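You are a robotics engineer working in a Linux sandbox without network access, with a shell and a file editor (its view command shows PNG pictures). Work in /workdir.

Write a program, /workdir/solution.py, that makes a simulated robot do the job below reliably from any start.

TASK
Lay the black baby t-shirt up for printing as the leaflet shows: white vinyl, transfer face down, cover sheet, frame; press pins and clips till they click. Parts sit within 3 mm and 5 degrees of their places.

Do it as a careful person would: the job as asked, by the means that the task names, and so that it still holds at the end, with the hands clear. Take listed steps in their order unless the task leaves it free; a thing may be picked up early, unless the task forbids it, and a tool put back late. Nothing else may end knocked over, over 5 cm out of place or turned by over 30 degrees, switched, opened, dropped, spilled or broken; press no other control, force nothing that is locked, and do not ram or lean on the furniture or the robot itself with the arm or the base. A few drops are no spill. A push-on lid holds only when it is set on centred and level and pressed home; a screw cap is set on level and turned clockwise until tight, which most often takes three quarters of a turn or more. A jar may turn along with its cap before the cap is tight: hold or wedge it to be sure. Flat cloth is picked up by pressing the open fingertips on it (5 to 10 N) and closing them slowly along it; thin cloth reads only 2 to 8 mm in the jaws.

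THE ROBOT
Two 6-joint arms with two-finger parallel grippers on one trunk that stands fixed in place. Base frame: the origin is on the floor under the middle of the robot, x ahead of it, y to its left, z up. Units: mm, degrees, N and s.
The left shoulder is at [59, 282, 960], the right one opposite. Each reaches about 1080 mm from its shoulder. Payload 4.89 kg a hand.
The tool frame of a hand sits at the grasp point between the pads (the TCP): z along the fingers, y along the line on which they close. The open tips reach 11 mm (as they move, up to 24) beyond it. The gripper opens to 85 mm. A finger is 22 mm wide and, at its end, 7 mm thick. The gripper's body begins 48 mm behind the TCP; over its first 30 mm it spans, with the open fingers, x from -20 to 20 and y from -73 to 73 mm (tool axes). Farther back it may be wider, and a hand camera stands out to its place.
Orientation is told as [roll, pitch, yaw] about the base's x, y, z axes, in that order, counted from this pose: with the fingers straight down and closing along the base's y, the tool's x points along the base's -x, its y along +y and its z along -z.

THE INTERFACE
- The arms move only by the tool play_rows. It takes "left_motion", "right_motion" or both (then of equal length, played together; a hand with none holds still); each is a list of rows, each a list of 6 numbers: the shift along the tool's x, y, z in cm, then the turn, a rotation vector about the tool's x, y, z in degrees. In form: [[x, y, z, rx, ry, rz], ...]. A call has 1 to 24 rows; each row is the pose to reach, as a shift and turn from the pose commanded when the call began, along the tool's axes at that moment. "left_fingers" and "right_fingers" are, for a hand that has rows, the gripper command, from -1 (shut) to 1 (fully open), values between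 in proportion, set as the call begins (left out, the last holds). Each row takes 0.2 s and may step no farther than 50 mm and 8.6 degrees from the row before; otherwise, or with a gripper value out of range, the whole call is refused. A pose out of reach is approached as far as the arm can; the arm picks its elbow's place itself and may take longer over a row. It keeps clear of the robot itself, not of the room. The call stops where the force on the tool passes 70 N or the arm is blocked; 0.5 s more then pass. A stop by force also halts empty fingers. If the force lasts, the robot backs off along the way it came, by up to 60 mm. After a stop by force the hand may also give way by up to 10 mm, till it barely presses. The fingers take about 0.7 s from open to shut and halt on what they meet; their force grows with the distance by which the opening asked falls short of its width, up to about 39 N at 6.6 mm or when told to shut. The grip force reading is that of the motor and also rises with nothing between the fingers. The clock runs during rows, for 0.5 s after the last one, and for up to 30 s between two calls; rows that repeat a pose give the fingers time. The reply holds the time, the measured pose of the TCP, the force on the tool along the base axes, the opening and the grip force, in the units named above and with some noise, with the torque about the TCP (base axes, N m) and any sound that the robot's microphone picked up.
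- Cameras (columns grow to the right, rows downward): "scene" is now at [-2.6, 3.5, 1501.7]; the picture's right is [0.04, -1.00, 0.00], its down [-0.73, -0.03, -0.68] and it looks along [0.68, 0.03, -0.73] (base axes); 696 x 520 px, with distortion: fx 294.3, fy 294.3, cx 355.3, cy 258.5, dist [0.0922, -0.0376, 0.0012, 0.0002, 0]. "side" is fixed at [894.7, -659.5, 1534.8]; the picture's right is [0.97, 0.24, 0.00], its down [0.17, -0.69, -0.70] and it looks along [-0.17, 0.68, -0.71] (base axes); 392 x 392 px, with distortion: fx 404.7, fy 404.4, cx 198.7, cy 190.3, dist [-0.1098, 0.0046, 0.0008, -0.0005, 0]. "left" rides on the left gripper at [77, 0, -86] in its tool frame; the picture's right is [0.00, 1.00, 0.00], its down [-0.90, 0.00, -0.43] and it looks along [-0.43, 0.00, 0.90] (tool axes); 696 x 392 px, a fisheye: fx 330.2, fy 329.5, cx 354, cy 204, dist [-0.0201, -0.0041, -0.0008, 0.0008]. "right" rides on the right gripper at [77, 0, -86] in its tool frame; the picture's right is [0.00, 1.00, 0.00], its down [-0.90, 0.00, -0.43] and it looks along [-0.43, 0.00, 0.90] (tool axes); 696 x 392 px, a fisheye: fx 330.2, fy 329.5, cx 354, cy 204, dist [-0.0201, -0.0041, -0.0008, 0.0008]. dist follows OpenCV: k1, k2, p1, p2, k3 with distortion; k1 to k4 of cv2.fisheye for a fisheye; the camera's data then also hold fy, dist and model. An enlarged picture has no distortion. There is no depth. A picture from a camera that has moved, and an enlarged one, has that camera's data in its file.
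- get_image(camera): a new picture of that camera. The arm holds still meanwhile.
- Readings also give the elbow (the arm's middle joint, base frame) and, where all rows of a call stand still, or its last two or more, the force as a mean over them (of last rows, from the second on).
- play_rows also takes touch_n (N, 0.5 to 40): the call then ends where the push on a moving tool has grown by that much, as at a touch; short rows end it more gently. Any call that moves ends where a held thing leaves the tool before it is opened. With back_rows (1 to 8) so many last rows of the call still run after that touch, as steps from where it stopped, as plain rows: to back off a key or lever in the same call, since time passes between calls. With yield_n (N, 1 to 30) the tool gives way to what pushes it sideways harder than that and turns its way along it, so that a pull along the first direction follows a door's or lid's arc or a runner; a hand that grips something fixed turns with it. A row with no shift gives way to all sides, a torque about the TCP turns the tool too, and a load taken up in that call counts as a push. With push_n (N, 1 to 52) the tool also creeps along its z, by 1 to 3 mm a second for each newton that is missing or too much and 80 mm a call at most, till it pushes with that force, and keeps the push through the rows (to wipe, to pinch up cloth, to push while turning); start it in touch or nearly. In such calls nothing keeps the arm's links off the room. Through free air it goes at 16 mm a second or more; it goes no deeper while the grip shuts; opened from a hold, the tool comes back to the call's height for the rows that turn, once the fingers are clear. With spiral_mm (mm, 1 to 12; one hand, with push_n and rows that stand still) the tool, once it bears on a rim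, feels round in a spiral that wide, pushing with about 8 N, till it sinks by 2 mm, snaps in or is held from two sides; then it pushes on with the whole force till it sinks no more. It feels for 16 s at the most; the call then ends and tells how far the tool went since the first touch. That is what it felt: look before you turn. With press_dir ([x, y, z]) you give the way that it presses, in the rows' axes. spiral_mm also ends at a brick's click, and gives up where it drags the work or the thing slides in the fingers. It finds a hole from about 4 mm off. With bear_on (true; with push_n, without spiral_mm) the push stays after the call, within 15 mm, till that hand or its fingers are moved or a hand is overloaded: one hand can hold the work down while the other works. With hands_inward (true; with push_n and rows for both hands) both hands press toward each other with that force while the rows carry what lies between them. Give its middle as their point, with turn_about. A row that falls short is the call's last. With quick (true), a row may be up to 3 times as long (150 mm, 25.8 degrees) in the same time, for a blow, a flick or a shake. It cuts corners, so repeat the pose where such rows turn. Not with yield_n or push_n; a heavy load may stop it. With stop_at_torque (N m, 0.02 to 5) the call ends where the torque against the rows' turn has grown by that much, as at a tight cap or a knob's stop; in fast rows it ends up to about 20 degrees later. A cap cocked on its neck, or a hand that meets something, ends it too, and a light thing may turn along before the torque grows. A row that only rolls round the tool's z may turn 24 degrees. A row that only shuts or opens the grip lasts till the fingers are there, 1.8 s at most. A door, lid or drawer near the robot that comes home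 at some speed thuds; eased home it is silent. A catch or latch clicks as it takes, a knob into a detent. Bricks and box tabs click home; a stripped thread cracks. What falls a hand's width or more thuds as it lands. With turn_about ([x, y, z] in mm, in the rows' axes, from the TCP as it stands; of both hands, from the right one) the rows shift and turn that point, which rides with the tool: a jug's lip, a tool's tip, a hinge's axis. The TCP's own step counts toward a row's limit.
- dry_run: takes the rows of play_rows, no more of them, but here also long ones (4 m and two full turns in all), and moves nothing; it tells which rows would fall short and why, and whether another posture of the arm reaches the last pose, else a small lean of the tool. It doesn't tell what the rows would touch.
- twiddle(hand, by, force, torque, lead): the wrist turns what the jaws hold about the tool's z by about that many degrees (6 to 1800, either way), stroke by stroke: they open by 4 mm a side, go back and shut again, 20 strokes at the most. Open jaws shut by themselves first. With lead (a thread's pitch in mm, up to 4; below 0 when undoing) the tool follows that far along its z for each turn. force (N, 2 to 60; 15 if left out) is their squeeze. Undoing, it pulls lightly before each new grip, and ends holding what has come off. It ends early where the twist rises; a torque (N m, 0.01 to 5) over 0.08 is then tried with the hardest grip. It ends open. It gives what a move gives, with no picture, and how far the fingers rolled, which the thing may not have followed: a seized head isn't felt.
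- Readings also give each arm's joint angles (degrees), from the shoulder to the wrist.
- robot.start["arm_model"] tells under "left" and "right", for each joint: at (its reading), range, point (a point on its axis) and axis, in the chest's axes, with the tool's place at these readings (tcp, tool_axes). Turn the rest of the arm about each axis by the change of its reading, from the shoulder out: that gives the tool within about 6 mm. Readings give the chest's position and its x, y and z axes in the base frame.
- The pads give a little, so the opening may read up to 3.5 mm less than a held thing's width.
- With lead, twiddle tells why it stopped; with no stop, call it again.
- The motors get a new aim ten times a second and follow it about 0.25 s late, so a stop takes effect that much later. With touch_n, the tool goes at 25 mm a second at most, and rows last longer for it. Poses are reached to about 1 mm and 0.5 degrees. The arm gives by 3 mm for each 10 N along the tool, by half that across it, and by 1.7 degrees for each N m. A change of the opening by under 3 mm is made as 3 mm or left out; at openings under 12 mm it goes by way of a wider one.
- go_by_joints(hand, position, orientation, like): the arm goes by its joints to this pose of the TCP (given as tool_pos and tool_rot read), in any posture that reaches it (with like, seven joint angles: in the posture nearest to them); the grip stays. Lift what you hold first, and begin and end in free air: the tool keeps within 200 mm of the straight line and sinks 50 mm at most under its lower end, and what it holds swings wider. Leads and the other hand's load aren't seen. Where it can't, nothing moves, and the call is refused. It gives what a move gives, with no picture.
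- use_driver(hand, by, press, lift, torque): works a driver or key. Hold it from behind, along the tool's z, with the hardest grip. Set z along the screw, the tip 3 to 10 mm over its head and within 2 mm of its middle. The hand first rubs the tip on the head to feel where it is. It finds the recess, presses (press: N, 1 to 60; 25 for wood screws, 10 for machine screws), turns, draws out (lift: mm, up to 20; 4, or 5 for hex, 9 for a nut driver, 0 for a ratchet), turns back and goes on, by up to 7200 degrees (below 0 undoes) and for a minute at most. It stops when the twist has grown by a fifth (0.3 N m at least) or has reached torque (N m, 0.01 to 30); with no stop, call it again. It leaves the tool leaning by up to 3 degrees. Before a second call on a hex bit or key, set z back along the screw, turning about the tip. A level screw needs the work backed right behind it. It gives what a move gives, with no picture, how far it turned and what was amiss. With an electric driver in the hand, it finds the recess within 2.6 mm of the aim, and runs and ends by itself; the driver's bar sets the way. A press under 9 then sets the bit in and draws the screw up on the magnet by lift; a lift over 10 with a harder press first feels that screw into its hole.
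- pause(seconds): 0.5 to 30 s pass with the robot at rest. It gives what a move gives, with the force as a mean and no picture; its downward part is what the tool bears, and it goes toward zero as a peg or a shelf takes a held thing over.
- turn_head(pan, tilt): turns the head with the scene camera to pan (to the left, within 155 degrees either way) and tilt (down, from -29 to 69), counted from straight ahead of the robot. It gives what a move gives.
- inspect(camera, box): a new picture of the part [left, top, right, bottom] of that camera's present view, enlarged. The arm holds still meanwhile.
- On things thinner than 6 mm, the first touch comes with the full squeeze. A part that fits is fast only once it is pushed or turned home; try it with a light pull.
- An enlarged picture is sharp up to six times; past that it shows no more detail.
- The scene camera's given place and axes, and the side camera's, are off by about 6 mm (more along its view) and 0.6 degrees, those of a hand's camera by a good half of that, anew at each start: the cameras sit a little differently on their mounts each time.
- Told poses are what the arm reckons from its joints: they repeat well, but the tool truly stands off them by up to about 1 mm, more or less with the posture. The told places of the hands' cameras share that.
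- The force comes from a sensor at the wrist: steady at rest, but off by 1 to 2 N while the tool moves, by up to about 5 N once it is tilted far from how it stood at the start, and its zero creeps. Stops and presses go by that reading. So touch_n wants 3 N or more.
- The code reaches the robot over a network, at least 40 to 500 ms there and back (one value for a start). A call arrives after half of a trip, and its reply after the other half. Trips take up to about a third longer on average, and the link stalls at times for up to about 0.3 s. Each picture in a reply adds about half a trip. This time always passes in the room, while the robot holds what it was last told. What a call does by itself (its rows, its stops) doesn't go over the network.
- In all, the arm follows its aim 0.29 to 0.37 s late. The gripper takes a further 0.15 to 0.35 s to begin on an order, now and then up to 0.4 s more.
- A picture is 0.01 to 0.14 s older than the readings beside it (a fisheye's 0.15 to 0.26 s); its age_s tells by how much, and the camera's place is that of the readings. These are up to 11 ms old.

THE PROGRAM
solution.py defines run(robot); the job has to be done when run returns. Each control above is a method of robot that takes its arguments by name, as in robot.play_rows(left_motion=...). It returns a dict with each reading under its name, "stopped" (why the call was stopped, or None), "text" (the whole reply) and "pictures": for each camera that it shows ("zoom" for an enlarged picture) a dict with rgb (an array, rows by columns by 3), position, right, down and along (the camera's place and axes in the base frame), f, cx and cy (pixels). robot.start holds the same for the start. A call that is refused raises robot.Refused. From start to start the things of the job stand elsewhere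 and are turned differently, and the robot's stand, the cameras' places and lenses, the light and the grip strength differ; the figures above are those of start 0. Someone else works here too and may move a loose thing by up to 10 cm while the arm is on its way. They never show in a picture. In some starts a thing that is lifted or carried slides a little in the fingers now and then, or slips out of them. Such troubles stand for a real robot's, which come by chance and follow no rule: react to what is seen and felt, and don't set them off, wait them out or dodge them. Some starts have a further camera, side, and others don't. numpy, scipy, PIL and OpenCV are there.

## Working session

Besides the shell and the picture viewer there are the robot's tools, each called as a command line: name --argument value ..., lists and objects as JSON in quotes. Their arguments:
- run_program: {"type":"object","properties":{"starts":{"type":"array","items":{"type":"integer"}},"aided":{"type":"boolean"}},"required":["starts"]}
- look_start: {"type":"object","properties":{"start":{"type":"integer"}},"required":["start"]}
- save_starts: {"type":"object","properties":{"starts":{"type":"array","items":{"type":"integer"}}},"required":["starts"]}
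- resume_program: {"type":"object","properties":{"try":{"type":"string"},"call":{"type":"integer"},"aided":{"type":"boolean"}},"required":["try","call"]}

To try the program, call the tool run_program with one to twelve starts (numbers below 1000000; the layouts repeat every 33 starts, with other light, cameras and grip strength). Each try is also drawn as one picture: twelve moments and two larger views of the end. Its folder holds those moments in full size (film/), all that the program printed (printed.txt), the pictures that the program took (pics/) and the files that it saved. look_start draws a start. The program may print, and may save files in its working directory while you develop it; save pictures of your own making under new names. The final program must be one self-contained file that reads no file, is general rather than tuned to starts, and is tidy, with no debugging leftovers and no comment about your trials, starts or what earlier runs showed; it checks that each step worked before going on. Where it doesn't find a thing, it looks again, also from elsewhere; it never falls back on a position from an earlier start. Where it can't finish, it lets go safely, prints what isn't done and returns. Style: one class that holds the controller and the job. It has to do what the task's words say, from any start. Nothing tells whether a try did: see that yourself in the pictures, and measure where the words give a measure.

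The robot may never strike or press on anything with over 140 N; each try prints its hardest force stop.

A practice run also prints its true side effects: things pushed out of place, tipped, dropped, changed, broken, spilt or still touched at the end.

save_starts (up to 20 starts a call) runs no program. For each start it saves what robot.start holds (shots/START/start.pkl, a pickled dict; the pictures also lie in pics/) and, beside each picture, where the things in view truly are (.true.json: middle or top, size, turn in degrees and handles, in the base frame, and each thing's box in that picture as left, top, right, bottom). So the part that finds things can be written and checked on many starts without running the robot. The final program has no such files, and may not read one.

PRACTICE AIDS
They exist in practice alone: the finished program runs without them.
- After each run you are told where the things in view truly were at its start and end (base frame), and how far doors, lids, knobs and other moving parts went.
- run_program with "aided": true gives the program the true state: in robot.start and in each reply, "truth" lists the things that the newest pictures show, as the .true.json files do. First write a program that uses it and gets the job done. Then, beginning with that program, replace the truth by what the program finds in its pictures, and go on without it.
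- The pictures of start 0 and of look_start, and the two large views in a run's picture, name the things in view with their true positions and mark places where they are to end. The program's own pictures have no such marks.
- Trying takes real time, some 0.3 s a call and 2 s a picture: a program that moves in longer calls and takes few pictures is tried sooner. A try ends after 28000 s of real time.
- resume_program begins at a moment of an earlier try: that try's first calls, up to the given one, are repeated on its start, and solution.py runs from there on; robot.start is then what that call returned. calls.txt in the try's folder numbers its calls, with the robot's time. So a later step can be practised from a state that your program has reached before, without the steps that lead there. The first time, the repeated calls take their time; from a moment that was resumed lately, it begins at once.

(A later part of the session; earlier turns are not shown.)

```bash
cd /workdir && cat src/30_move.py src/40_see.py
```

```text
    # ------------------------------------------------------------------ moving

    def tool(self, hand):
        """The measured pose of a hand."""
        result = np.eye(4)
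        result[:3, :3] = Rotation.from_euler("xyz", self.state[hand + "_tool_rot"], degrees=True).as_matrix()
        result[:3, 3] = self.state[hand + "_tool_pos"]
        return result @ self.DOWN

    def opening(self, hand):
        return max(self.state[hand + "_width"], 0.0)

    def force(self, hand):
        return np.array(self.state[hand + "_wrist_force"])

    def note(self, reply):
        self.state.update(reply)
        self.heard += " " + reply["text"]
        return reply

    def rows(self, hand, poses, opening=None, **options):
        """One call through these poses; returns why it stopped, if it did."""
        back = np.linalg.inv(self.tool(hand))
        rows = [(self.twist(back @ pose) * [0.1, 0.1, 0.1, 1, 1, 1]).tolist() for pose in poses]
        options[hand + "_motion"] = rows
        if opening is not None:
            options[hand + "_fingers"] = float(np.clip(opening / 42.5 - 1, -1, 1))
        try:
            stopped = self.note(self.robot.play_rows(**options))["stopped"]
        except self.robot.Refused as refusal:
            raise self.Setback(f"a move was refused: {refusal}") from refusal
        held = self.held
        if held and held["hand"] == hand and ("left the tool" in (stopped or "") or not self.gripping(held["hold"])):
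            name, pose, self.held = held["name"], self.tool(hand) @ held["pose"], None
            self.say("dropped at", self.show(pose))
            under = self.level(*pose[:2, 3], self.table[2, 3], self.yaw_of(pose))
            self.things[name] = under @ self.resting(self.kind(name))
            raise self.Setback(f"the {name} left the fingers")
        return stopped

    def set_fingers(self, hand, opening):
        self.rows(hand, [self.tool(hand)], opening)
        return self.opening(hand)

    def follow(self, hand, path, opening=None):
        """Runs along a finely stepped path, easing in and out; returns why it stopped, if it did."""
        pieces = np.array_split(np.asarray(path), int(np.ceil(len(path) / 36)))
        for piece in pieces:
            count = len(piece)
            picks = sorted({0, count - 1, max(count - 2, 0), *range(0, count, 2)})
            stopped = self.rows(hand, [piece[i] for i in picks] + [piece[-1]] * 2, opening)
            opening = None
            if stopped:
                return stopped
        return None

    def line(self, hand, goal, opening=None, step=12.0):
        return self.follow(hand, self.blend(self.tool(hand), goal, step=step), opening)

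    def settle(self, hand, goal, within=0.5):
        """Comes to a nearby pose and corrects what the joints' friction leaves over."""
        for _ in range(4):
            error = self.twist(np.linalg.inv(self.tool(hand)) @ goal)
            aside = np.linalg.norm((goal[:3, 3] - self.tool(hand)[:3, 3]) * [1, 1, 0.5])
            if aside < within and np.linalg.norm(error[3:]) < 0.7 * within:
                return None
            stopped = self.line(hand, goal, step=6.0)
            if stopped:
                return stopped
            within *= 1.2
        return None

    def feel(self, hand, goal, force=4.0, step=1.5):
        """Creeps toward a pose till something is touched; returns why it stopped, if it did."""
        path = self.blend(self.tool(hand), goal, step=step)
        for piece in np.array_split(path, int(np.ceil(len(path) / 22))):
            stopped = self.rows(hand, list(piece) + [piece[-1]], touch_n=force)
            if stopped:
                return stopped
        return None

    def wiggle(self, hand, goal, force):
        """Creeps down to a pose in small circles, to get past an edge; returns why it stopped, if it did."""
        drop = self.tool(hand)[2, 3] - goal[2, 3]
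        turns = np.arange(1, 24) * np.pi / 4
        heights = np.maximum(drop - 0.3 * np.arange(1, 24), 0)
        path = [self.shifted(goal, (1.4 * np.cos(turn), 1.4 * np.sin(turn), height)) for turn, height in zip(turns, heights)]
        return self.rows(hand, path + [self.raised(goal, heights[-1])], touch_n=force)

    def load(self, name, pose):
        """Balls that fill a thing at a pose in the tool frame."""
        balls = self.filling(name, 25.0)
        return np.c_[self.apply(pose, balls[:, :3]), balls[:, 3]]

    def route(self, hand, start, goal, opening, load=None, without=()):
        """A free path between two poses that are clear of the table's things, or None."""
        bulk = (opening, self.clutter(*without), load)
        if self.room(hand, [goal], *bulk)[0] < 0:
            return None
        path = self.open_route(hand, start, goal, bulk)
        if path is None:
            first, last = self.gate(hand, start, bulk), self.gate(hand, goal, bulk)
            path = self.open_route(hand, first, last, bulk)
            if path is not None:
                path = np.concatenate([self.blend(start, first), path, self.blend(last, goal)])
        return path

    def gate(self, hand, pose, bulk):
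        """The roomiest pose that a short, straight move from a pose reaches."""
        shifts = np.array([(0, 0, 0), (0, 0, 50)] + [(far * np.cos(angle), far * np.sin(angle), up) for far in (50, 110)
                                                      for angle in np.radians(range(0, 360, 45)) for up in (0, 40)])
        ways = [self.shifted(pose, share * shift) for shift in shifts for share in np.linspace(0, 1, 7)]
        gaps = self.room(hand, ways, *bulk).reshape(len(shifts), -1)
        merits = np.minimum(gaps[:, -1], 35) - 0.03 * np.linalg.norm(shifts, axis=1)
        return self.shifted(pose, shifts[np.where(gaps.min(1) > min(gaps[0, 0] - 1, 6), merits, -np.inf).argmax()])

    def open_route(self, hand, start, goal, bulk):
        """The first of some plain paths that leaves the hand and its load enough room, or None."""
        def placed(position, turned):
            result = turned.copy()
            result[:3, 3] = position
            return result

        ends = self.room(hand, [start, goal], *bulk)
        here, there = start[:3, 3], goal[:3, 3]
        high = max(here[2], there[2])
        middle = (here + there) / 2
        centre = middle if self.table is None else self.apply(self.table, (-130, 40 * self.SIDE[hand], 0))
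        hubs = [(*middle[:2], high), (*centre[:2], high), (*centre[:2], high + 70),
                (*((centre + middle) / 2)[:2], high + 30), (600, 200 * self.SIDE[hand], 1040)]
        plans = [[], [placed(there, start)], [placed(here, goal)]]
        plans += [[placed((*here[:2], z), start), placed((*there[:2], z), goal)] for z in (high, high + 35)]
        plans += [[placed(hub, start), placed(hub, goal)] for hub in hubs]
        for hub in hubs[1:] if bulk[2] is None else ():
            plans.append([placed(hub, self.tool_pose(hub, self.yaw_of(pose @ self.DOWN))) for pose in (start, goal)])
        best = (min(6.0, ends.min() - 1.5), None)
        for stops, long_way in itertools.product(plans, (False, True)):
            poses = [start, *stops, goal]
            turns = [abs((self.yaw_of(b @ self.DOWN) - self.yaw_of(a @ self.DOWN) + 180) % 360 - 180)
                     for a, b in zip(poses, poses[1:])]
            path = np.concatenate([self.blend(a, b, long_way and i == np.argmax(turns))
                                   for i, (a, b) in enumerate(zip(poses, poses[1:]))])
            spare, roll, _, _ = self.arm(hand, path)
            if np.abs(np.diff(np.r_[self.arm(hand, start[None])[1], roll])).max() > 90 or spare.min() < -3:
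                continue
            gap = self.room(hand, path, *bulk)
            astray = np.cumprod(gap <= -100).astype(bool) & (ends[0] <= -100)
            least = gap[~astray].min(initial=100)
            if least > max(best[0], -20):
                best = (least + 1, path)
                if least > min(14.0, ends.min() - 1.5):
                    break
        return best[1]

    def travel(self, hand, goal, opening=None):
        """Takes a hand through free air to a pose, with the other out of its way."""
        if goal[0, 3] > 480:
            self.park(self.HANDS[1 - self.HANDS.index(hand)])
        load = self.load(self.held["name"], self.held["pose"]) if self.held and self.held["hand"] == hand else None
        for _ in range(3):
            path = self.route(hand, self.tool(hand), goal, max(self.opening(hand), opening or 0.0), load)
            if path is None:
                raise self.Setback(f"there is no free way for the {hand} hand")
            if self.follow(hand, path, opening):
                raise self.Setback(f"the {hand} hand was stopped on its way")
            if np.linalg.norm(self.tool(hand)[:3, 3] - goal[:3, 3]) < 4:
                return
        raise self.Setback(f"the {hand} hand does not get to its place")

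    def rise(self, hand, height):
        """Lifts a hand straight up."""
        goal = self.raised(self.tool(hand), height)
        if self.line(hand, goal):
            self.line(hand, goal)

    def park(self, hand):
        rest = self.tool_pose((420, 400 * self.SIDE[hand], 1040), 0)
        if np.linalg.norm(self.tool(hand)[:3, 3] - rest[:3, 3]) > 20:
            self.travel(hand, rest)

    # ------------------------------------------------------------------ pictures

    def picture(self, hand, points=None):
        """An enlarged picture from a hand's camera that takes in these points, or its whole view."""
        box = [0, 0, 696, 392]
        if points is not None:
            lens = self.lenses[hand]
            rays = self.apply(np.linalg.inv(self.tool(hand) @ self.LENS @ self.lens_error[hand]), points)
            aside = np.maximum(np.hypot(rays[:, 0], rays[:, 1]), 1e-6)
            pixels = rays[:, :2] * (lens["f"] * np.arctan2(aside, rays[:, 2]) / aside)[:, None]
            pixels += [lens["cx"], lens["cy"]]
            middle = np.clip((pixels.min(0) + pixels.max(0)) / 2, [60, 20], [636, 372])
            half = max(np.abs(pixels - middle).max(), 58)
            wide = min(half, 250)
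            middle[0] = np.clip(middle[0], wide, 696 - wide)
            high = min(half, middle[1], 392 - middle[1])
            box = [int(v) for v in (*(middle - [wide, high]), *(middle + [wide, high]))]
        view = self.enlarged(hand, box)
        told = view["told"]
        told[:3, 3] = self.tool(hand)[:3, 3] + told[:3, :3] @ self.LENS[:3, :3].T @ self.LENS[:3, 3]
        view["fingers"] = self.finger_mask(view, self.tool(hand), self.opening(hand))
        return view

    def enlarged(self, camera, box):
        shot = self.robot.inspect(camera=camera, box=box)["pictures"]["zoom"]
        told = self.pose(shot["position"])
        told[:3, :3] = Rotation.from_matrix(np.array([shot["right"], shot["down"], shot["along"]]).T).as_matrix()
        return dict(hand=camera, told=told, f=shot["f"], centre=np.array([shot["cx"], shot["cy"]]),
                    tones=self.tones(shot["rgb"]), fingers=np.zeros(shot["rgb"].shape[:2], np.uint8))

    @staticmethod
    def tones(rgb):
        logs = np.log(cv2.GaussianBlur(np.asarray(rgb, np.float32), (0, 0), 0.8) + 4)
        return np.dstack([logs[..., 0] - logs[..., 1], logs[..., 2] - logs[..., 1], logs.mean(2)])

    def camera(self, view):
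        return view["told"] @ self.lens_error[view["hand"]]

    def project(self, view, points, camera=None):
        """Pixels and depths of points."""
        camera = self.camera(view) if camera is None else camera
        rays = (points - camera[:3, 3]) @ camera[:3, :3]
        depth = np.maximum(rays[..., 2], 1.0)
        return rays[..., :2] / depth[..., None] * view["f"] + view["centre"], depth

    def sample(self, view, points):
        """Tones at a 2-D array of points, and which of them the picture shows."""
        pixels = self.project(view, points)[0].astype(np.float32)
        size = np.array(view["tones"].shape[1::-1])
        inside = np.all((pixels > 2) & (pixels < size - 3), axis=-1)
        pixels = np.clip(pixels, -9, 2000)
        tones = cv2.remap(view["tones"], pixels[..., 0], pixels[..., 1], cv2.INTER_LINEAR)
        hidden = cv2.remap(view["fingers"], pixels[..., 0], pixels[..., 1], cv2.INTER_NEAREST)
        return tones, inside & (hidden == 0)

    def finger_mask(self, view, tool, opening):
        """Where the hand's own gripper covers the picture."""
        mask = np.zeros(view["tones"].shape[:2], np.uint8)
        balls = self.gripper(opening)
        balls = balls[(balls[:, 0] < 50) & (balls[:, 2] > -100)]
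        camera = self.camera(view)
        ring = np.linspace(0, 2 * np.pi, 12, endpoint=False)
        for centre, radius in zip(self.apply(tool, balls[:, :3]), balls[:, 3] + 1.8):
            ray = (centre - camera[:3, 3]) / np.linalg.norm(centre - camera[:3, 3])
            first = np.cross(ray, camera[:3, 0])
            first /= np.linalg.norm(first)
            rim = centre + radius * (np.outer(np.cos(ring), first) + np.outer(np.sin(ring), np.cross(ray, first)))
            cv2.fillConvexPoly(mask, np.clip(self.project(view, rim)[0], -9000, 9000).astype(np.int32), 1)
        return mask

    @staticmethod
    def screened(eye, points, solids):
        """Which points lie behind one of the solids, seen from the eye."""
        solids = np.reshape(solids, (-1, 16))
        turns, half = solids[:, :9].reshape(-1, 3, 3), solids[:, None, 12:15]
        start = (eye - solids[:, None, 9:12]) @ turns
        way = (points - eye) @ turns + 1e-9
        near, far = (-half - start) / way, (half - start) / way
        enter, leave = np.minimum(near, far).max(2), np.maximum(near, far).min(2)
        return np.any((enter < leave - 0.002) & (enter < 0.99) & (leave > 0), axis=0)

    @staticmethod
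    def shadowed(eye, grid, solids):
        """The same for a level grid of points."""
        mask = np.zeros(grid.shape[:2], np.uint8)
        origin, step = grid[0, 0], grid[0, 1, 0] - grid[0, 0, 0]
        for row in solids:
            corners = (list(itertools.product((-1, 1), repeat=3)) * row[12:15]) @ row[:9].reshape(3, 3).T + row[9:12]
            if corners[:, 2].max() > origin[2] - 2 and corners[:, 2].min() < eye[2]:
                drop = eye[2] - np.clip(corners[:, 2:], origin[2], eye[2] - 10)
                cast = eye[:2] + (corners[:, :2] - eye[:2]) * (eye[2] - origin[2]) / drop
                cv2.fillConvexPoly(mask, cv2.convexHull(np.round((cast - origin[:2]) / step).astype(np.int32)), 1)
        return mask > 0

    def plan_view(self, views, middle, half, step, screens=()):
        """The pictures redrawn from above on a level plane: points, tones and what is seen."""
        xs, ys = (np.arange(-int(h / step), int(h / step) + 1) * step for h in np.broadcast_to(half, 2))
        grid = np.dstack([*np.meshgrid(xs, ys), np.zeros((len(ys), len(xs)))]) + middle
        tones = np.zeros(grid.shape, np.float32)
        best = np.zeros(grid.shape[:2])
        for view in views:
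            colours, seen = self.sample(view, grid)
            eye = self.camera(view)[:3, 3]
            seen &= ~self.shadowed(eye, grid, screens)
            worth = seen * view["f"] / np.linalg.norm(grid - eye, axis=2) ** 3
            better = worth > best
            tones[better] = (colours - self.wood_tone(view))[better]
            best = np.maximum(best, worth)
        return grid, tones, best > 0

    def wood_tone(self, view):
        """The table's tone in a picture, which stands for its light and colour cast."""
        if "wood" not in view:
            tones = view["tones"][::6, ::6].reshape(-1, 3)
            known = self.wood.get(view["hand"])
            view["wood"] = (self.commonest(tones, self.WOOD, (0.2, 0.12, 0.08, 0.05)) if known is None
                            else self.commonest(tones, known, (0.1, 0.05, 0.05)))
        return view["wood"]

    @staticmethod
    def commonest(tones, tone, widths):
        """The commonest tone whose hue lies near a given one."""
        for width in widths:
            near = np.linalg.norm(tones[:, :2] - tone[:2], axis=1) < width
            if near.mean() > 0.03:
                tone = np.r_[np.median(tones[near, :2], axis=0), np.percentile(tones[near, 2], 60)]
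        return np.array(tone)

    def coloured(self, tones, *names):
        """Where the nearest of the known colours is one of those named."""
        known = np.array(list(self.COLOURS.values()), np.float32)
        distance = np.sum(((tones[..., None, :] - known) * np.float32([1, 1, 0.35])) ** 2, axis=-1)
        return np.array([self.kind(colour) in names for colour in self.COLOURS])[distance.argmin(-1)]

    def match(self, grid, evidence, patches, yaws):
        """The level pose at which patches (weight, box), drawn in turn, agree best with the evidence."""
        step = grid[0, 1, 0] - grid[0, 0, 0]
        corners = [np.array([(x0, y0), (x1, y0), (x1, y1), (x0, y1)], float) for _, (x0, x1, y0, y1) in patches]
        pad = int(np.linalg.norm(np.vstack(corners), axis=1).max() / step) + 2
        padded = np.pad(evidence.astype(np.float32), pad)
        best = (-np.inf, None)
        for yaw in yaws:
            stencil = np.zeros((2 * pad + 1, 2 * pad + 1), np.float32)
            turn = self.level(0, 0, 0, yaw)[:2, :2]
            for (weight, _), points in zip(patches, corners):
                cv2.fillConvexPoly(stencil, np.round((points @ turn.T / step + pad) * 16).astype(np.int32),
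                                   weight, shift=4)
            _, score, _, (column, row) = cv2.minMaxLoc(cv2.matchTemplate(padded, stencil, cv2.TM_CCORR))
            score /= np.abs(stencil).sum()
            if score > best[0]:
                best = (score, self.level(*grid[row, column], yaw))
        return best

    @staticmethod
    @functools.cache
    def rim(plates, holes, step):
        """Points (x, y, outward x, outward y) on the outline of joined plates and their holes."""
        points = []
        for x0, x1, y0, y1 in plates:
            xs = np.linspace(x0 + 1.2, x1 - 1.2, int((x1 - x0) / step) + 1)
            ys = np.linspace(y0 + 1.2, y1 - 1.2, int((y1 - y0) / step) + 1)
            points += [(x, y, 0, out) for x in xs for y, out in ((y0, -1), (y1, 1))]
            points += [(x, y, out, 0) for y in ys for x, out in ((x0, -1), (x1, 1))]
        points = [(x, y, nx, ny) for x, y, nx, ny in points
                  if not any(x0 < x + nx < x1 and y0 < y + ny < y1 for x0, x1, y0, y1 in plates)]
        ring = np.linspace(0, 2 * np.pi, 20, endpoint=False)
        points += [(x + r * np.cos(a), y + r * np.sin(a), -np.cos(a), -np.sin(a)) for x, y, r in holes for a in ring]
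        return np.array(points, float)

    @classmethod
    def plate_edges(cls, eye, plates, holes, bottom, top, step=2.5):
        """Rows (point, outward, along) on the outline that plates show to an eye."""
        x, y, nx, ny = cls.rim(tuple(plates), tuple(holes), step).T
        facing = (eye[0] - x) * nx + (eye[1] - y) * ny > 0
        return np.c_[x, y, np.where(facing, bottom, top), nx, ny, 0 * x, -ny, nx, 0 * x]

    @classmethod
    def tab_edges(cls, eye, tab):
        """The same for the upright of a tab."""
        x, y, turn, width, gauge, top = tab
        frame = cls.level(x, y, 0, turn)
        own_eye = cls.apply(np.linalg.inv(frame), eye)
        back = -np.sign(own_eye[1]) * gauge / 2
        rows = [(at, back, top, 0, 0, 1, 1, 0, 0) for at in np.arange(1 - width / 2, width / 2, 2)]
        rows += [(s * width / 2, back if s * own_eye[0] > width / 2 else -back, z, s, 0, 0, 0, 0, 1)
                 for s in (-1, 1) for z in np.arange(7, top, 2)]
        rows = np.array(rows).reshape(-1, 3, 3) @ frame[:3, :3].T
        return rows.reshape(-1, 9) + np.r_[frame[:3, 3], np.zeros(6)]

    @staticmethod
    def turned_edges(eye, profile):
        """The same for a round part with a profile of (height, radius)."""
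        up = np.array([0, 0, 1.0])
        sight = eye - up * profile[-1][0] / 2
        sight /= np.linalg.norm(sight)
        side = np.cross(up, sight) / np.hypot(*sight[:2])
        rows = []
        for (z0, r0), (z1, r1) in zip(profile, profile[1:]):
            count = int((z1 - z0) * np.hypot(*sight[:2]))
            for share, s in itertools.product((np.arange(count) + 0.5) / max(count, 1), (-1, 1)):
                along = s * (r1 - r0) * side + (z1 - z0) * up
                rows.append(np.r_[s * (r0 + share * (r1 - r0)) * side + (z0 + share * (z1 - z0)) * up,
                                  s * side, along / np.linalg.norm(along)])
        for (z, radius), end in ((profile[0], -1), (profile[-1], 1)):
            for angle in np.linspace(0.3, np.pi - 0.3, int(2.5 * radius)):
                radial = np.cos(angle) * side - np.sign(end * sight[2]) * np.sin(angle) * np.cross(side, up)
                along = np.cross(up, radial)
                outward = np.cross(sight, along)
                outward *= np.sign(outward @ (radial + end * up)) / np.linalg.norm(outward)
                rows.append(np.r_[radius * radial + z * up, outward, along])
        return np.array(rows)

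    @staticmethod
    def collar_edges(eye, profile):
        """The same for the near half of each step in such a profile."""
        toward = np.arctan2(eye[1], eye[0]) + np.linspace(-1.2, 1.2, 15)
        ring = np.c_[np.cos(toward), np.sin(toward), 0 * toward]
        return np.vstack([np.c_[max(r0, r1) * ring + (0, 0, z0), np.tile((0, 0, np.sign(r0 - r1)), (len(ring), 1)),
                                np.cross((0, 0, 1), ring)]
                          for (z0, r0), (z1, r1) in zip(profile, profile[1:]) if z0 == z1])

    def outline(self, name, eye):
        """The edges by which a thing's pose is measured, seen from an eye in the thing's frame."""
        kind = self.kind(name)
        if kind in self.ROUND:
            return self.turned_edges(eye, self.ROUND[kind])
        if kind == "platen":
            return np.vstack([self.plate_edges(eye, [self.PLATEN], [], -12.0, 0.0, 4.0),
                              self.plate_edges(eye, [], [(x, y, 4.0) for x, y in self.PIN_HOLES], 0.0, 0.0)])
        if kind == "block":
            return np.vstack([self.plate_edges(eye, [self.BLOCK[:4]], [], *self.BLOCK[4:]),
                              self.plate_edges(eye, [], self.BLOCK_HOLES, self.BLOCK[5], self.BLOCK[5])])
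        part = self.FLAT[kind]
        edges = np.vstack([self.plate_edges(eye, part["plates"], part["holes"], 0.0, part["thick"])]
                          + [self.tab_edges(eye, tab) for tab in part["tabs"]])
        if kind == "pad" and self.held and self.held["name"] == name:
            across = self.held["hold"].grip[:3, 1]
            edges[:, :3] -= self.PAD_SQUASH * np.outer((edges[:, :3] - (*part["tabs"][0][:2], 0)) @ across, across)
        return edges

    def trace(self, view, name, pose, window, screens):
        """Seeks each edge point along its normal: own points, pixels found, their normals and strengths."""
        eye = self.camera(view)[:3, 3]
        edges = self.outline(name, self.apply(np.linalg.inv(pose), eye))
        own = edges[:, :3]
        points = self.apply(pose, own)
        outward, along = edges[:, 3:6] @ pose[:3, :3].T, edges[:, 6:] @ pose[:3, :3].T
        pixel = np.median(np.linalg.norm(points - eye, axis=1)) / view["f"]
        step = max(0.6 * pixel, window / 30)
        offsets = np.arange(-int(window / step) - 3, int(window / step) + 4) * step
        strip = points[:, None] + offsets[None, :, None] * outward[:, None]
        samples = [self.sample(view, strip + side * along[:, None]) for side in (-0.5, 0, 0.5)]
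        tones = np.mean([tones for tones, _ in samples], axis=0)
        tones *= [1, 1, 0 if self.kind(name) in self.ROUND else 0.5]
        seen = samples[1][1].all(1) & ~self.screened(eye, points, screens)
        if self.kind(name) in self.FLAT:
            seen &= ~self.screened(eye, points, self.shape(name, pose)[len(self.FLAT[name]["plates"]):])
        slope = np.linalg.norm(tones[:, 3:] + tones[:, 2:-1] - tones[:, 1:-2] - tones[:, :-3], axis=2) / 2
        places = offsets[1:-2] + step / 2
        peak = (slope[:, 1:-1] >= slope[:, :-2]) & (slope[:, 1:-1] >= slope[:, 2:])
        worth = peak * np.sqrt(slope[:, 1:-1]) * np.exp(-0.7 * (places[1:-1] / window) ** 2)
        index, each = worth.argmax(1) + 1, np.arange(len(own))
        before, strength, after = slope[each, index - 1], slope[each, index], slope[each, index + 1]
        fine = np.clip(0.5 * (after - before) / np.maximum(2 * strength - before - after, 1e-6), -0.5, 0.5)
        found = points + (places[index] + fine * step)[:, None] * outward
        pixels = self.project(view, found)[0]
        tangent = self.project(view, found + along)[0] - pixels
        normals = tangent[:, ::-1] * [1, -1] / np.maximum(np.linalg.norm(tangent, axis=1), 1e-9)[:, None]
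        strength = np.clip((strength - 0.02) / 0.04, 0, 1) * peak.any(1)
        return own[seen], pixels[seen], normals[seen], strength[seen]

    def fit(self, views, name, pose, doubt, windows=(5, 3, 1.5, 1), screens=(), axes=None, calibrate=False):
        """Fits a thing's edges to pictures, from a pose with this doubt about each of its six freedoms.

        These are counted in the given axes, else in level ones at the thing's middle. Returns the
        pose and the share of the edges in view that lie where it puts them. With calibrate, the
        error of the camera's mount is fitted too.
        """
        hand = views[0]["hand"]
        doubt = np.r_[doubt, [4, 4, 5, 0.4, 0.4, 0.4] if calibrate else []]
        axes = self.level(*self.middle(name, pose)) if axes is None else axes
        first, change = np.linalg.inv(axes) @ pose, np.zeros(len(doubt))
        if calibrate:
            change[6:] = self.twist(self.lens_error[hand])
        share = 0.0
        for window in windows:
            traces = [self.trace(view, name, pose, window, screens) for view in views]
            strength = np.concatenate([trace[3] for trace in traces])
            if strength.sum() < 12:
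                return pose, 0.0

            def misfit(values):
                placed, errors = axes @ self.pose(values[:3], values[3:6]) @ first, []
                for view, (own, pixels, normals, _) in zip(views, traces):
                    camera = view["told"] @ self.pose(values[6:9], values[9:]) if calibrate else None
                    at, depth = self.project(view, self.apply(placed, own), camera)
                    errors.append(np.sum((at - pixels) * normals, axis=1) * depth / view["f"])
                return np.concatenate(errors)

            errors = misfit(change)
            slopes = np.stack([(misfit(change + 0.01 * unit) - errors) / 0.01 for unit in np.eye(len(doubt))], 1)
            move = np.zeros(len(doubt))
            for scale in np.geomspace(window / 2, max(window / 8, 0.2), 8):
                weight = strength / (1 + ((errors + slopes @ move) / scale) ** 2) ** 2
                normal = slopes.T @ (slopes * weight[:, None]) + np.diag(doubt ** -2.0)
                move = np.linalg.solve(normal, -slopes.T @ (weight * errors) - change / doubt ** 2)
            change += move
            pose = axes @ self.pose(change[:3], change[3:6]) @ first
            if calibrate:
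                self.lens_error[hand] = self.pose(change[6:9], change[9:])
            pixel = max(np.linalg.norm(self.camera(v)[:3, 3] - pose[:3, 3]) / v["f"] for v in views)
            share = float(np.mean((np.abs(misfit(change)) < max(0.5, 0.8 * pixel)) & (strength > 0.3)))
        return pose, share
```

```bash
cd /workdir && cat src/50_find.py src/55_spot.py
```

```text
    # ------------------------------------------------------------------ finding the workplace

    def viewpoints(self, hand, points, distances, asides=((-14, 0), (2, 0)), leans=(-25, -10, 5, 20), rolls=(0,)):
        """Free tool poses whose camera faces the points, and the share of the points that each sees."""
        target = points.mean(0)
        heading = np.degrees(np.arctan2(target[1] - 420 * self.SIDE[hand], target[0] - 60))
        poses = []
        for yaw, lean, roll, distance, (down, right) in itertools.product(
                range(-90, 91, 30), leans, rolls, distances, asides):
            pose = self.tool_pose((0, 0, 0), heading + yaw, lean, roll)
            camera = pose @ self.LENS
            ray = camera[:3, :3] @ np.r_[np.tan(np.radians([right, down])), 1]
            poses.append(self.shifted(pose, target - distance * ray / np.linalg.norm(ray) - camera[:3, 3]))
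        poses = np.array(poses)
        poses = poses[poses[:, 2, 3] > self.table[2, 3] + 115]
        poses = poses[self.room(hand, poses, 85.0) > 12]
        balls = self.gripper(85.0)
        balls = balls[(balls[:, 0] < 50) & (balls[:, 3] > 3)]
        centres = self.apply(np.linalg.inv(self.LENS), balls[:, :3])
        screens = np.vstack([self.furniture, self.shape("platen", self.things["platen"])[:1]])
        shares = []
        for camera in poses @ self.LENS:
            rays = self.apply(np.linalg.inv(camera), points)
            rays /= np.linalg.norm(rays, axis=1, keepdims=True)
            covered = np.sum(centres ** 2, 1) - (rays @ centres.T) ** 2 < (balls[:, 3] + 3) ** 2
            inside = (rays[:, 2] > 0.66) & (rays[:, 1] > -0.62)
            shares.append(np.mean(inside & ~covered.any(1) & ~self.screened(camera[:3, 3], points, screens)))
        return poses, np.array(shares)

    def look(self, points, hands=HANDS, distance=260.0, unlike=()):
        """A picture of the points from as straight above as a hand gets, and not from near earlier ones."""
        options = []
        for hand in hands:
            poses, shares = self.viewpoints(hand, points, (distance, distance * 1.25))
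            for pose, share in zip(poses, shares):
                eye = (pose @ self.LENS)[:3, 3]
                sight = eye - points.mean(0)
                slant = np.degrees(np.arctan2(np.hypot(*sight[:2]), sight[2]))
                way = self.twist(np.linalg.inv(self.tool(hand)) @ pose)
                cost = 150 * (1 - share) + slant + 0.1 * np.linalg.norm(sight)
                cost += 0.02 * np.linalg.norm(way[:3]) + 0.04 * np.linalg.norm(way[3:])
                cost += sum(max(0.0, 130 - np.linalg.norm(eye - view["told"][:3, 3])) for view in unlike)
                options.append((cost, hand, pose))
        for _, hand, pose in sorted(options, key=lambda option: option[0])[:12]:
            if self.route(hand, self.tool(hand), pose, 85.0) is not None:
                self.travel(hand, pose, 85.0)
                return self.picture(hand, points)
        raise self.Setback("there is no place to look from")

    def patch(self, pose, box, count=5):
        """A grid of points over a box (x0, x1, y0, y1) in a pose's frame."""
        xs, ys = np.meshgrid(np.linspace(*box[:2], count), np.linspace(*box[2:], count))
        return self.apply(pose, np.c_[xs.ravel(), ys.ravel(), np.zeros(count ** 2)])

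    @staticmethod
    def grown(box, by):
        return (box[0] - by, box[1] + by, box[2] - by, box[3] + by)

    def spot_platen(self, view):
        """The rough pose of the platen in a wide picture, or None."""
        view["wood"] = np.zeros(3)
        grid, tones, seen = self.plan_view([view], (800, 0, self.TABLE_HEIGHT + self.PLATEN_HEIGHT), (330, 420), 3.0)
        tones -= self.commonest(tones[seen], self.WOOD, (0.25, 0.15, 0.1, 0.06))
        evidence = seen * (1.0 * self.coloured(tones, "platen", "shirt") - self.coloured(tones, "table"))
        score, platen = self.match(grid, evidence, [(-1, self.grown(self.PLATEN, 28)), (1, self.PLATEN)],
                                   range(-135, -44, 3))
        if score < 0.6:
            return None
        return self.fit([view], "platen", platen, [8, 8, 0.1, 0.1, 0.1, 4], (10, 7, 5))[0]

    def set_platen(self, platen):
        """Notes the platen's pose and, from it, that of the table to which it is fixed."""
        self.things["platen"] = platen
        table = platen @ self.level(*self.TABLE_FROM_PLATEN)
        table[2, 3] = platen[2, 3] - self.PLATEN_HEIGHT
        self.set_table(table)

    def find_workplace(self):
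        """Looks over the room with the head, the hands held aside, then measures the platen with each hand."""
        for hand in self.HANDS:
            self.line(hand, self.raised(self.tool(hand), max(0.0, 1050 - self.tool(hand)[2, 3])), 85.0)
            self.park(hand)
        for pan, tilt in ((0, 45), (-12, 52), (12, 38), (0, 58)):
            self.note(self.robot.turn_head(pan=pan, tilt=tilt))
            platen = self.spot_platen(self.enlarged("scene", [168, 80, 528, 440]))
            if platen is not None:
                self.set_platen(platen)
                if all(self.calibrate(hand) for hand in ("right", "left")):
                    return
                for hand in self.HANDS:
                    self.park(hand)
        raise self.Setback("the platen was not found")

    def calibration_poses(self, hand, count=7):
        """Views of the platen that between them tell the most about the camera's mount."""
        corners = self.patch(self.things["platen"], self.grown(self.PLATEN, 6), 3)
        poses, shares = self.viewpoints(hand, corners, (215, 300), ((-14, 0), (-8, 18), (-8, -18)),
                                        (-28, -8, 12, 28), (-18, 0, 18))
        poses = poses[shares >= min(0.99, np.sort(shares)[-3 * count])]
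        slopes = []
        for camera in poses @ self.LENS:
            rays = self.apply(np.linalg.inv(camera), corners)
            rows = []
            for ray, corner in zip(rays, corners - corners.mean(0)):
                for aside in np.linalg.svd(ray[None])[2][1:]:
                    outer = camera[:3, :3] @ aside
                    rows.append(np.r_[outer, np.cross(corner, outer)[2] / 57.3, aside, np.cross(ray, aside) / 57.3])
            slopes.append(np.array(rows).T @ np.array(rows))
        known = np.diag(np.array([20, 20, 20, 5, 4, 4, 5, 0.4, 0.4, 0.4]) ** -2.0)
        chosen = []
        for _ in range(count):
            gains = np.linalg.slogdet(known + np.array(slopes))[1]
            gains[chosen] = -np.inf
            chosen.append(int(gains.argmax()))
            known = known + slopes[chosen[-1]]
        return sorted(poses[chosen], key=lambda pose: self.yaw_of(pose @ self.DOWN))

    def calibrate(self, hand):
        """Measures the platen as this arm reckons it, together with the error of its camera's mount."""
        rough = self.things["platen"]
        views = []
        for pose in self.calibration_poses(hand):
            if self.route(hand, self.tool(hand), pose, 85.0) is not None:
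                self.travel(hand, pose, 85.0)
                views.append(self.picture(hand, self.patch(rough, self.grown(self.PLATEN, 25))))
        self.wood[hand] = np.median([self.wood_tone(view) for view in views], axis=0)
        rough = self.level(*rough[:3, 3], self.yaw_of(rough))
        grid, tones, seen = self.plan_view(views, rough[:3, 3], 190, 2.0)
        evidence = seen * (2.0 * self.coloured(tones, "platen", "shirt") - 1)
        rough = self.match(grid, evidence, [(-1, self.grown(self.PLATEN, 15)), (1, self.PLATEN)],
                           self.yaw_of(rough) + np.arange(-4, 5, 2))[1]
        platen, share = self.fit(views, "platen", rough, [15, 15, 4, 0.05, 0.05, 4], (10, 7, 4, 3, 2, 1.2, 1.2),
                                 calibrate=True)
        self.say('calibrated', hand, round(share, 2), platen[:3, 3])
        if share < 0.6 or len(views) < 4:
            return False
        self.platen[hand] = self.level(*platen[:3, 3], self.yaw_of(platen))
        self.set_platen(self.platen[hand])
        return True

    def survey(self, unlike=()):
        """Pictures of the whole table top."""
        regions = [("left", (-300, -20, 20, 349)), ("left", (-20, 260, 60, 349)), ("left", (-300, -120, -150, 150)),
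                   ("right", (-60, 166, -150, 150)), ("right", (-60, 166, -349, -60)), ("right", (-300, -20, -349, -20))]
        return [self.look(self.patch(self.table, box), (hand,), 310.0, unlike) for hand, box in regions]

    # ------------------------------------------------------------------ finding the parts

    def screens(self, *without, margin=0.0):
        """The solids that may hide a thing: the furniture and all other things."""
        rows = self.clutter(*without)
        rows[:, 12:15] += margin
        return np.vstack([self.furniture, rows])

    def table_plan(self, views, near, span, step, screens, height=0.0):
        """A plan view of the table's top round a point, or of all of it."""
        middle = self.table[:3, 3] if near is None else np.r_[near[:2], self.table[2, 3]]
        grid, tones, seen = self.plan_view(views, middle + (0, 0, height), self.TABLE_HALF if near is None else span,
                                           step, screens)
        inside = np.abs(self.apply(np.linalg.inv(self.table), grid)[..., :2]) < np.subtract(self.TABLE_HALF, 2)
        return grid, tones, seen & inside.all(2)

    def colour_evidence(self, name, tones):
        """1 where tones have a flat part's colour, else -1."""
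        return np.float32(2 * self.coloured(tones, "red" if name == "pad" else name) - 1)

    def flat_guesses(self, name, views, near, screens, height):
        """How well a flat part's shape in its colour matches a plan view, and the poses that this suggests."""
        grid, tones, seen = self.table_plan(views, near, 230, 2.0, screens, height)
        part = self.FLAT[name]
        plates = part["plates"] if name == "frame" else part["plates"][:1]
        patches = [(-1, self.grown(plate, 8)) for plate in plates] + [(1, plate) for plate in plates]
        if name in ("vinyl", "transfer"):
            patches.append((0, (-35, 35, -35, 35)))
        if name == "shirt":
            patches = [(weight, self.grown(self.CLOTH, by)) for weight, by in ((-1, 16), (0, 8), (1, 0))]
        middle = np.mean([box[2:] for _, box in patches])
        centred = [(weight, np.subtract(box, [0, 0, middle, middle])) for weight, box in patches]
        score, rough = self.match(grid, seen * self.colour_evidence(name, tones), centred, range(0, 180, 3))
        turns = {"shirt": (0, 90, 180, 270), "frame": (0,)}.get(name, (0, 180))
        return score, [rough @ self.level(0, 0, 0, turn) @ self.level(0, -middle, 0) for turn in turns]

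    def best_views(self, views, pose, count):
        """The pictures that show the place of a flat part best."""
        around = self.patch(pose, (-105, 105, -105, 105))[None]
        return sorted(views, key=lambda view: -self.sample(view, around)[1].mean() ** 2 * view["f"]
                      / np.linalg.norm(view["told"][:3, 3] - pose[:3, 3]) ** 2)[:count]

    def spot_flat(self, name, views, near=None):
        """The pose of a flat part that lies on the table, or None."""
        screens, height = self.screens(name), 7.0 if name == "shirt" else 1.0
        score, guesses = self.flat_guesses(name, views, near, screens, height)
        if score < 0.3:
            return None
        views = self.best_views(views, guesses[0], 1)
        fits = [self.fit(views, name, self.raised(guess, -height), [3, 3, 0.5, 0.02, 0.02, 2], (4.5, 3, 2, 1.5), screens)
                for guess in guesses]
        pose, share = max(fits, key=lambda fit: fit[1] + self.tab_seen(name, views[0], fit[0]))
        return pose if share > (0.2 if name == "shirt" else 0.4) else None

    def seek_flat(self, name, views, near=None):
        """The pose of a flat part that may lie aslant and on other things, or None."""
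        score, guesses = max((self.flat_guesses(name, [view], near, self.furniture, height)
                              for view in views for height in (5.0, 35.0)), key=lambda guess: guess[0])
        if score < 0.25:
            return None
        views = self.best_views(views, guesses[0], 3)
        stains = [dict(view, tones=self.colour_evidence(name, view["tones"] - self.wood_tone(view))) for view in views]
        fits = [self.fit(views, name, self.sift(stains, name, guess), [3, 3, 3, 3, 3, 2], (5, 3, 2, 1.2, 1), self.furniture)
                for guess in guesses]
        pose, share = max(fits, key=lambda fit: 4 * fit[1] + np.mean([self.tab_seen(name, view, fit[0]) for view in views]))
        self.say("seek", name, round(score, 2), [(round(fit[1], 2), np.mean([self.tab_seen(name, view, fit[0]) for view in views]).round(2).item()) for fit in fits], self.show(pose))
        if self.tilt_of(pose) < 1.5 and pose[2, 3] < self.table[2, 3] + 1.5:
            pose = self.level(*pose[:2, 3], self.table[2, 3], self.yaw_of(pose))
        return pose if share > 0.35 else None

    def sift(self, stains, name, pose):
        """Narrows random poses round a rough one down to where a flat part's outline encloses its colour."""
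        part = self.FLAT[name]
        rim = self.rim(part["plates"], (), 7.0)
        offsets = np.array([-7, -2.5, 2.5, 7])
        points = (rim[:, None, :2] + offsets[:, None] * rim[:, None, 2:]).reshape(-1, 2)
        points, signs = np.c_[points, np.full(len(points), part["thick"])], np.tile(-np.sign(offsets), len(rim))
        random = np.random.default_rng(0)
        mean, spread = np.zeros(6), np.diag([10, 10, 16, 11, 11, 6.0]) ** 2
        for _ in range(14):
            moves = random.multivariate_normal(mean, spread, 300)
            turns = Rotation.from_rotvec(moves[:, 3:], degrees=True).as_matrix()
            placed = self.apply(pose, points @ turns.transpose(0, 2, 1) + moves[:, None, :3])
            scores = sum(np.prod(self.sample(stain, placed), axis=0) @ signs for stain in stains)
            scores -= np.maximum(self.table[2, 3] - 4 - placed[..., 2], 0).sum(1)
            best = moves[np.argsort(-scores)[:30]]
            mean, spread = best.mean(0), 0.7 * np.cov(best.T) + 0.3 * spread
        return pose @ self.pose(mean[:3], mean[3:])

    def tab_seen(self, name, view, pose):
        """How well a picture bears out the tab's place: by its hue, or by the edges of the shirt's board."""
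        if name == "shirt":
            own, pixels, normals, strength = self.trace(view, name, pose, 2.0, ())
            error = np.abs(np.sum((self.project(view, self.apply(pose, own))[0] - pixels) * normals, axis=1))
            jutting = (np.abs(own[:, 0]) > 64) | (own[:, 1] > 96)
            return np.sum(strength[jutting] * (error[jutting] < 2)) / max(jutting.sum(), 1)
        x, y, turn, width, _, top = self.FLAT[name]["tabs"][0]
        across, up = np.meshgrid(np.linspace(-0.4, 0.4, 5) * width, np.linspace(0.1, 0.8, 4) * top)
        tones, seen = self.sample(view, self.apply(pose @ self.level(x, y, 0, turn), np.dstack([across, 0 * up, up])))
        hue = np.array(self.COLOURS["red" if name == "pad" else name][:2])
        return np.mean(np.where(seen, (tones - self.wood_tone(view))[..., :2] @ hue > 0.4 * hue @ hue, 0.5))

    def spot_block(self, views):
        """The pose of the wooden pin block, by its two dark holes, or None."""
        screens = self.screens("block", margin=3.0)
        best = (0.3, None)
        for view in views:
            grid, tones, seen = self.table_plan([view], None, None, 1.5, screens, self.BLOCK[5])
            dark = cv2.morphologyEx(tones[..., 2], cv2.MORPH_BLACKHAT, np.ones((9, 9), np.uint8))
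            count, _, stats, centres = cv2.connectedComponentsWithStats(np.uint8(seen & (dark > 0.5)))
            holes = [grid[0, 0] + 1.5 * np.r_[centres[i], 0] for i in range(1, count)
                     if stats[i, 4] > 6 and stats[i, 2:4].max() < 10]
            for one, other in itertools.combinations(holes, 2):
                if abs(np.linalg.norm(one - other) - 2 * self.BLOCK_HOLES[1][0]) < 4:
                    rough = self.level(*(one + other)[:2] / 2, self.table[2, 3],
                                       np.degrees(np.arctan2(*(one - other)[1::-1])))
                    pose, share = self.fit([view], "block", rough, [2, 2, 0.5, 0.02, 0.02, 3], (3, 1.5), screens)
                    best = max(best, (share, pose), key=lambda option: option[0])
        return best[1]

    def sighted(self, view, point, height):
        """The point under what a picture shows at a height before a given point."""
        eye = self.camera(view)[:3, 3]
        return point + (eye - point) * (1, 1, 0) * height / (eye[2] - point[2])

    @staticmethod
    def likeness(kind, tones, seen, on_table):
        """How much a plan view is like a clip's red or a pin's bare metal, which elsewhere shows only by contrast."""
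        if kind == "clip":
            return tones[..., 0] / 0.7
        if on_table:
            like = (tones[..., 1] - tones[..., 0] / 2) / 0.22
        else:
            like = np.linalg.norm((tones - np.median(tones[seen], axis=0)) * (1, 1, 0.5), axis=2) / 0.2
        return cv2.morphologyEx(np.float32(like * seen), cv2.MORPH_TOPHAT, np.ones((21, 21), np.uint8))

    def pin_scores(self, view, poses, screens):
        """For each of some like poses of a pin, the share of its outline that is an edge with calm beyond it."""
        eye = self.camera(view)[:3, 3]
        middle = poses[len(poses) // 2]
        own_eye = self.apply(np.linalg.inv(middle), eye)
        edges = np.vstack([self.outline("pin", own_eye), self.collar_edges(own_eye, self.ROUND["pin"])])
        edges = edges[~self.screened(eye, self.apply(middle, edges[:, :3]), screens)]
        if len(edges) < 30:
            return np.zeros(len(poses))
        samples = []
        for offset in (-0.3, 0.3, 0.9, 1.5):
            points = np.einsum("nij,kj->nki", poses[:, :3, :3], edges[:, :3] + offset * edges[:, 3:6])
            samples.append(self.sample(view, points + poses[:, None, :3, 3]))
        edge, beyond = (np.linalg.norm(samples[i][0] - samples[i + 1][0], axis=2) for i in (0, 2))
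        seen = samples[0][1] & samples[3][1]
        return np.sum(seen * (edge - beyond) / (edge + beyond + 0.04), axis=1) / np.maximum(seen.sum(1), 60)

    def fit_pin(self, view, pose, screens, widely=True):
        """Fits a lying pin to a picture; returns its pose and its score."""
        lying = self.resting("pin")
        for spans, counts in [((4.2, 3, 6), (13, 13, 9))] * widely + [((0.8, 0.6, 1.6), (7, 7, 7))]:
            moves = [self.level(along, aside, 0, turn) for along, aside, turn in itertools.product(
                *[np.linspace(-span, span, count) for span, count in zip(spans, counts)])]
            poses = pose @ np.linalg.inv(lying) @ np.array(moves) @ lying
            scores = self.pin_scores(view, poses, screens)
            pose = poses[scores.argmax()]
        return pose, scores.max()

    def collar_seen(self, view, pose):
        """How much more the pin's look changes along it at its collar than at the like place near its tip."""
        eye = self.apply(np.linalg.inv(pose), self.camera(view)[:3, 3])
        side = np.array([-eye[1], eye[0], 0]) / np.hypot(*eye[:2])
        aside, along = np.meshgrid(np.arange(-6.5, 6.6, 0.5), np.arange(7.5, 19.6, 0.5))
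        changes = []
        for station in (along, self.PIN_LENGTH - along):
            tones, seen = self.sample(view, self.apply(pose, aside[..., None] * side + station[..., None] * [0, 0, 1]))
            tones = cv2.blur(tones, (3, 1))
            changes.append(np.mean(np.linalg.norm(tones[2:] - tones[:-2], axis=2) * seen[2:] * seen[:-2]))
        return changes[0] / (changes[1] + 0.002)

    def bore_seen(self, view, pose):
        """How clearly a picture shows the dark bore in a clip's foot; below 0 if it should and doesn't."""
        eye = self.apply(np.linalg.inv(pose), self.camera(view)[:3, 3])
        ring = np.exp(1j * np.linspace(0, 2 * np.pi, 12, endpoint=False)) * np.array([[1.5], [5.5]])
        tones, seen = self.sample(view, self.apply(pose, np.dstack([ring.real, ring.imag, 0 * ring.real])))
        inner, outer = np.median(tones[..., 2], axis=1)
        return seen.all() * max(-eye[2] / np.linalg.norm(eye) - 0.15, 0) * np.clip((outer - inner) / 0.15 - 1, -1, 1)

    def fit_clip(self, views, under, screens, slack=0.05):
        """Fits a clip, however it lies, over a point whose height has this slack; returns its pose and its share."""
        pose, share = self.fit(views, "clip", self.level(*under), [5, 5, slack, 0.02, 0.02, 0.02], (5, 3, 1.5, 1), screens)
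        for heading in range(0, 180, 30) if share < 0.75 else ():
            lying = self.fit(views, "clip", self.level(*under, heading) @ self.resting("clip on its side"),
                             [5, 5, slack, 0.02, 0.02, 15], (5, 3, 2, 1.5, 1), screens)
            if lying[1] > share + 0.1 * (pose[2, 2] > 0.7):
                pose, share = lying
        ends = (pose, pose @ self.resting("clip upside down"))
        self.say("   clip", round(share, 2), [[round(self.bore_seen(view, end), 2) for view in views] for end in ends])
        return max(ends, key=lambda end: sum(self.bore_seen(view, end) for view in views)), share

    def floors(self):
        """The faces of other things on which a pin or clip may lie: their heights over the table and their solids."""
        rows = self.clutter()
        rows = rows[(rows[:, 8] > 0.99) & (rows[:, 12:14].min(1) > 7) & (rows[:, 15] == 0)]
        tops = np.round(rows[:, 11] + rows[:, 14] - self.table[2, 3], 1)
        return [(top, rows[tops == top]) for top in np.unique(tops)]

    def screens_over(self, height, *without):
        """The solids that may hide a pin or clip that lies at a height over the table."""
        rows = self.screens(*without, margin=1.5)
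        tops = rows[:, 11] + np.sum(np.abs(rows[:, 6:9]) * rows[:, 12:15], axis=1)
        return rows[tops > self.table[2, 3] + height + 4.5] if height else rows

    def spot_small(self, kind, view, without, near=None, span=60, height=0.0, faces=None):
        """Pins or clips in one picture that lie on the table, or at a height on these faces, as (merit, pose)."""
        screens = self.screens_over(height, *without)
        grid, tones, seen = self.table_plan([view], near, span, 1.0, screens, height)
        if height:
            seen &= self.gaps(np.dstack([grid, np.zeros(seen.shape)]), faces) < 6
        if seen.sum() < 100:
            return []
        evidence = seen * np.clip(4 * self.likeness(kind, tones, seen, not height) - 2, -1, 1)
        heat = cv2.GaussianBlur(np.float32(evidence > 0), (0, 0), 4)
        found = []
        for _ in range(8):
            _, peak, _, (column, row) = cv2.minMaxLoc(heat)
            if peak < 0.35:
                break
            part = np.s_[max(row - 42, 0):row + 43, max(column - 42, 0):column + 43]
            cv2.circle(heat, (column, row), 14, 0, -1)
            if kind == "clip":
                pose, merit = self.fit_clip([view], self.sighted(view, grid[row, column], self.CLIP_HEIGHT / 2), screens)
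                found += [(merit * peak, pose)] * bool(merit > 0.4)
                continue
            merit, rough = self.match(grid[part], evidence[part], self.PIN_PATCHES, range(0, 180, 4))
            core = np.abs(self.apply(np.linalg.inv(rough), grid)[..., :2] / (22, 2.5)).max(2) < 1
            heat[cv2.dilate(np.uint8(core), np.ones((11, 11))) > 0] = 0
            self.say("   pin", height, round(merit, 2), round(evidence[core].mean(), 2), rough[:3, 3])
            if merit > 0.55 and evidence[core].mean() > 0.3:
                under = self.sighted(view, rough[:3, 3], 6.5)
                fits = [self.fit_pin(view, self.level(*under, self.yaw_of(rough) + turn) @ self.resting(kind), screens)
                        for turn in (0, 180)]
                found.append((merit, max(fits, key=lambda fit: fit[1] * self.collar_seen(view, fit[0]))[0]))
        return found

    def seek_small(self, name, views, near=None, span=60):
        """The pose of a pin or clip that lies anywhere and anyhow, as at least two pictures bear it out, or None."""
        kind, best = self.kind(name), (0.0, None)
        for (height, faces), view in itertools.product([(0.0, None)] + self.floors(), views):
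            screens = self.screens_over(height, name)
            for _, pose in self.spot_small(kind, view, (name,), near, span, height, faces):
                middle = self.middle(name, pose)
                others = [other for other in views if other is not view and self.sample(other, middle[None, None])[1].all()]
                if kind == "clip" and others:
                    pose, merit = self.fit_clip([view, *others], np.r_[middle[:2], self.table[2, 3] + height], screens, 2.0)
                    merit -= 0.45
                else:
                    merit = max((self.fit_pin(other, pose, screens, False)[1] - 0.2 for other in others), default=0.0)
                    merit *= self.collar_seen(view, pose) > 1.2
                self.say("   cand", height, round(merit, 2), middle, self.collar_seen(view, pose) if kind == "pin" else "")
                best = max(best, (merit, pose), key=lambda option: option[0])
        return best[1]

    def middle(self, name, pose):
        """The middle of a thing."""
        kind = self.kind(name)
        if kind in self.ROUND:
            return self.apply(pose, (0, 0, self.ROUND[kind][-1][0] / 2))
        return self.apply(pose, (0, np.mean(self.FLAT[kind]["plates"][0][2:]) if kind in ("pad", "shirt") else 0, 0))

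    def take_stock(self, views):
        """Finds the parts that aren't laid yet; returns the names of those not found."""
        before = {name: self.things.pop(name) for name in self.loose() + ["block"] if name in self.things}
        for name in [name for name in self.loose() if name in self.FLAT]:
            pose = self.spot_flat(name, views)
            if pose is not None:
                self.things[name] = pose
        for kind in ("clip", "pin"):
            found = sorted((item for view in views for item in self.spot_small(kind, view, ())), key=lambda item: -item[0])
            names, taken = self.loose(kind), []
            for _, pose in found:
                middle = self.middle(kind, pose)
                if names and all(np.linalg.norm(middle - other) > 12 for other in taken):
                    taken.append(middle)
                    self.things[names.pop(0)] = pose
        for name in sorted(set(self.loose()) - set(self.things), key=lambda name: (name not in self.FLAT, name)):
            pose = (self.seek_flat if name in self.FLAT else self.seek_small)(name, views)
            if pose is not None:
                self.things[name] = pose
        block = self.spot_block(views)
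        if block is not None:
            self.things["block"] = block
        missing = [name for name in self.loose() if name not in self.things]
        self.things = {**{name: pose for name, pose in before.items() if self.kind(name) not in self.ROUND}, **self.things}
        return missing
```

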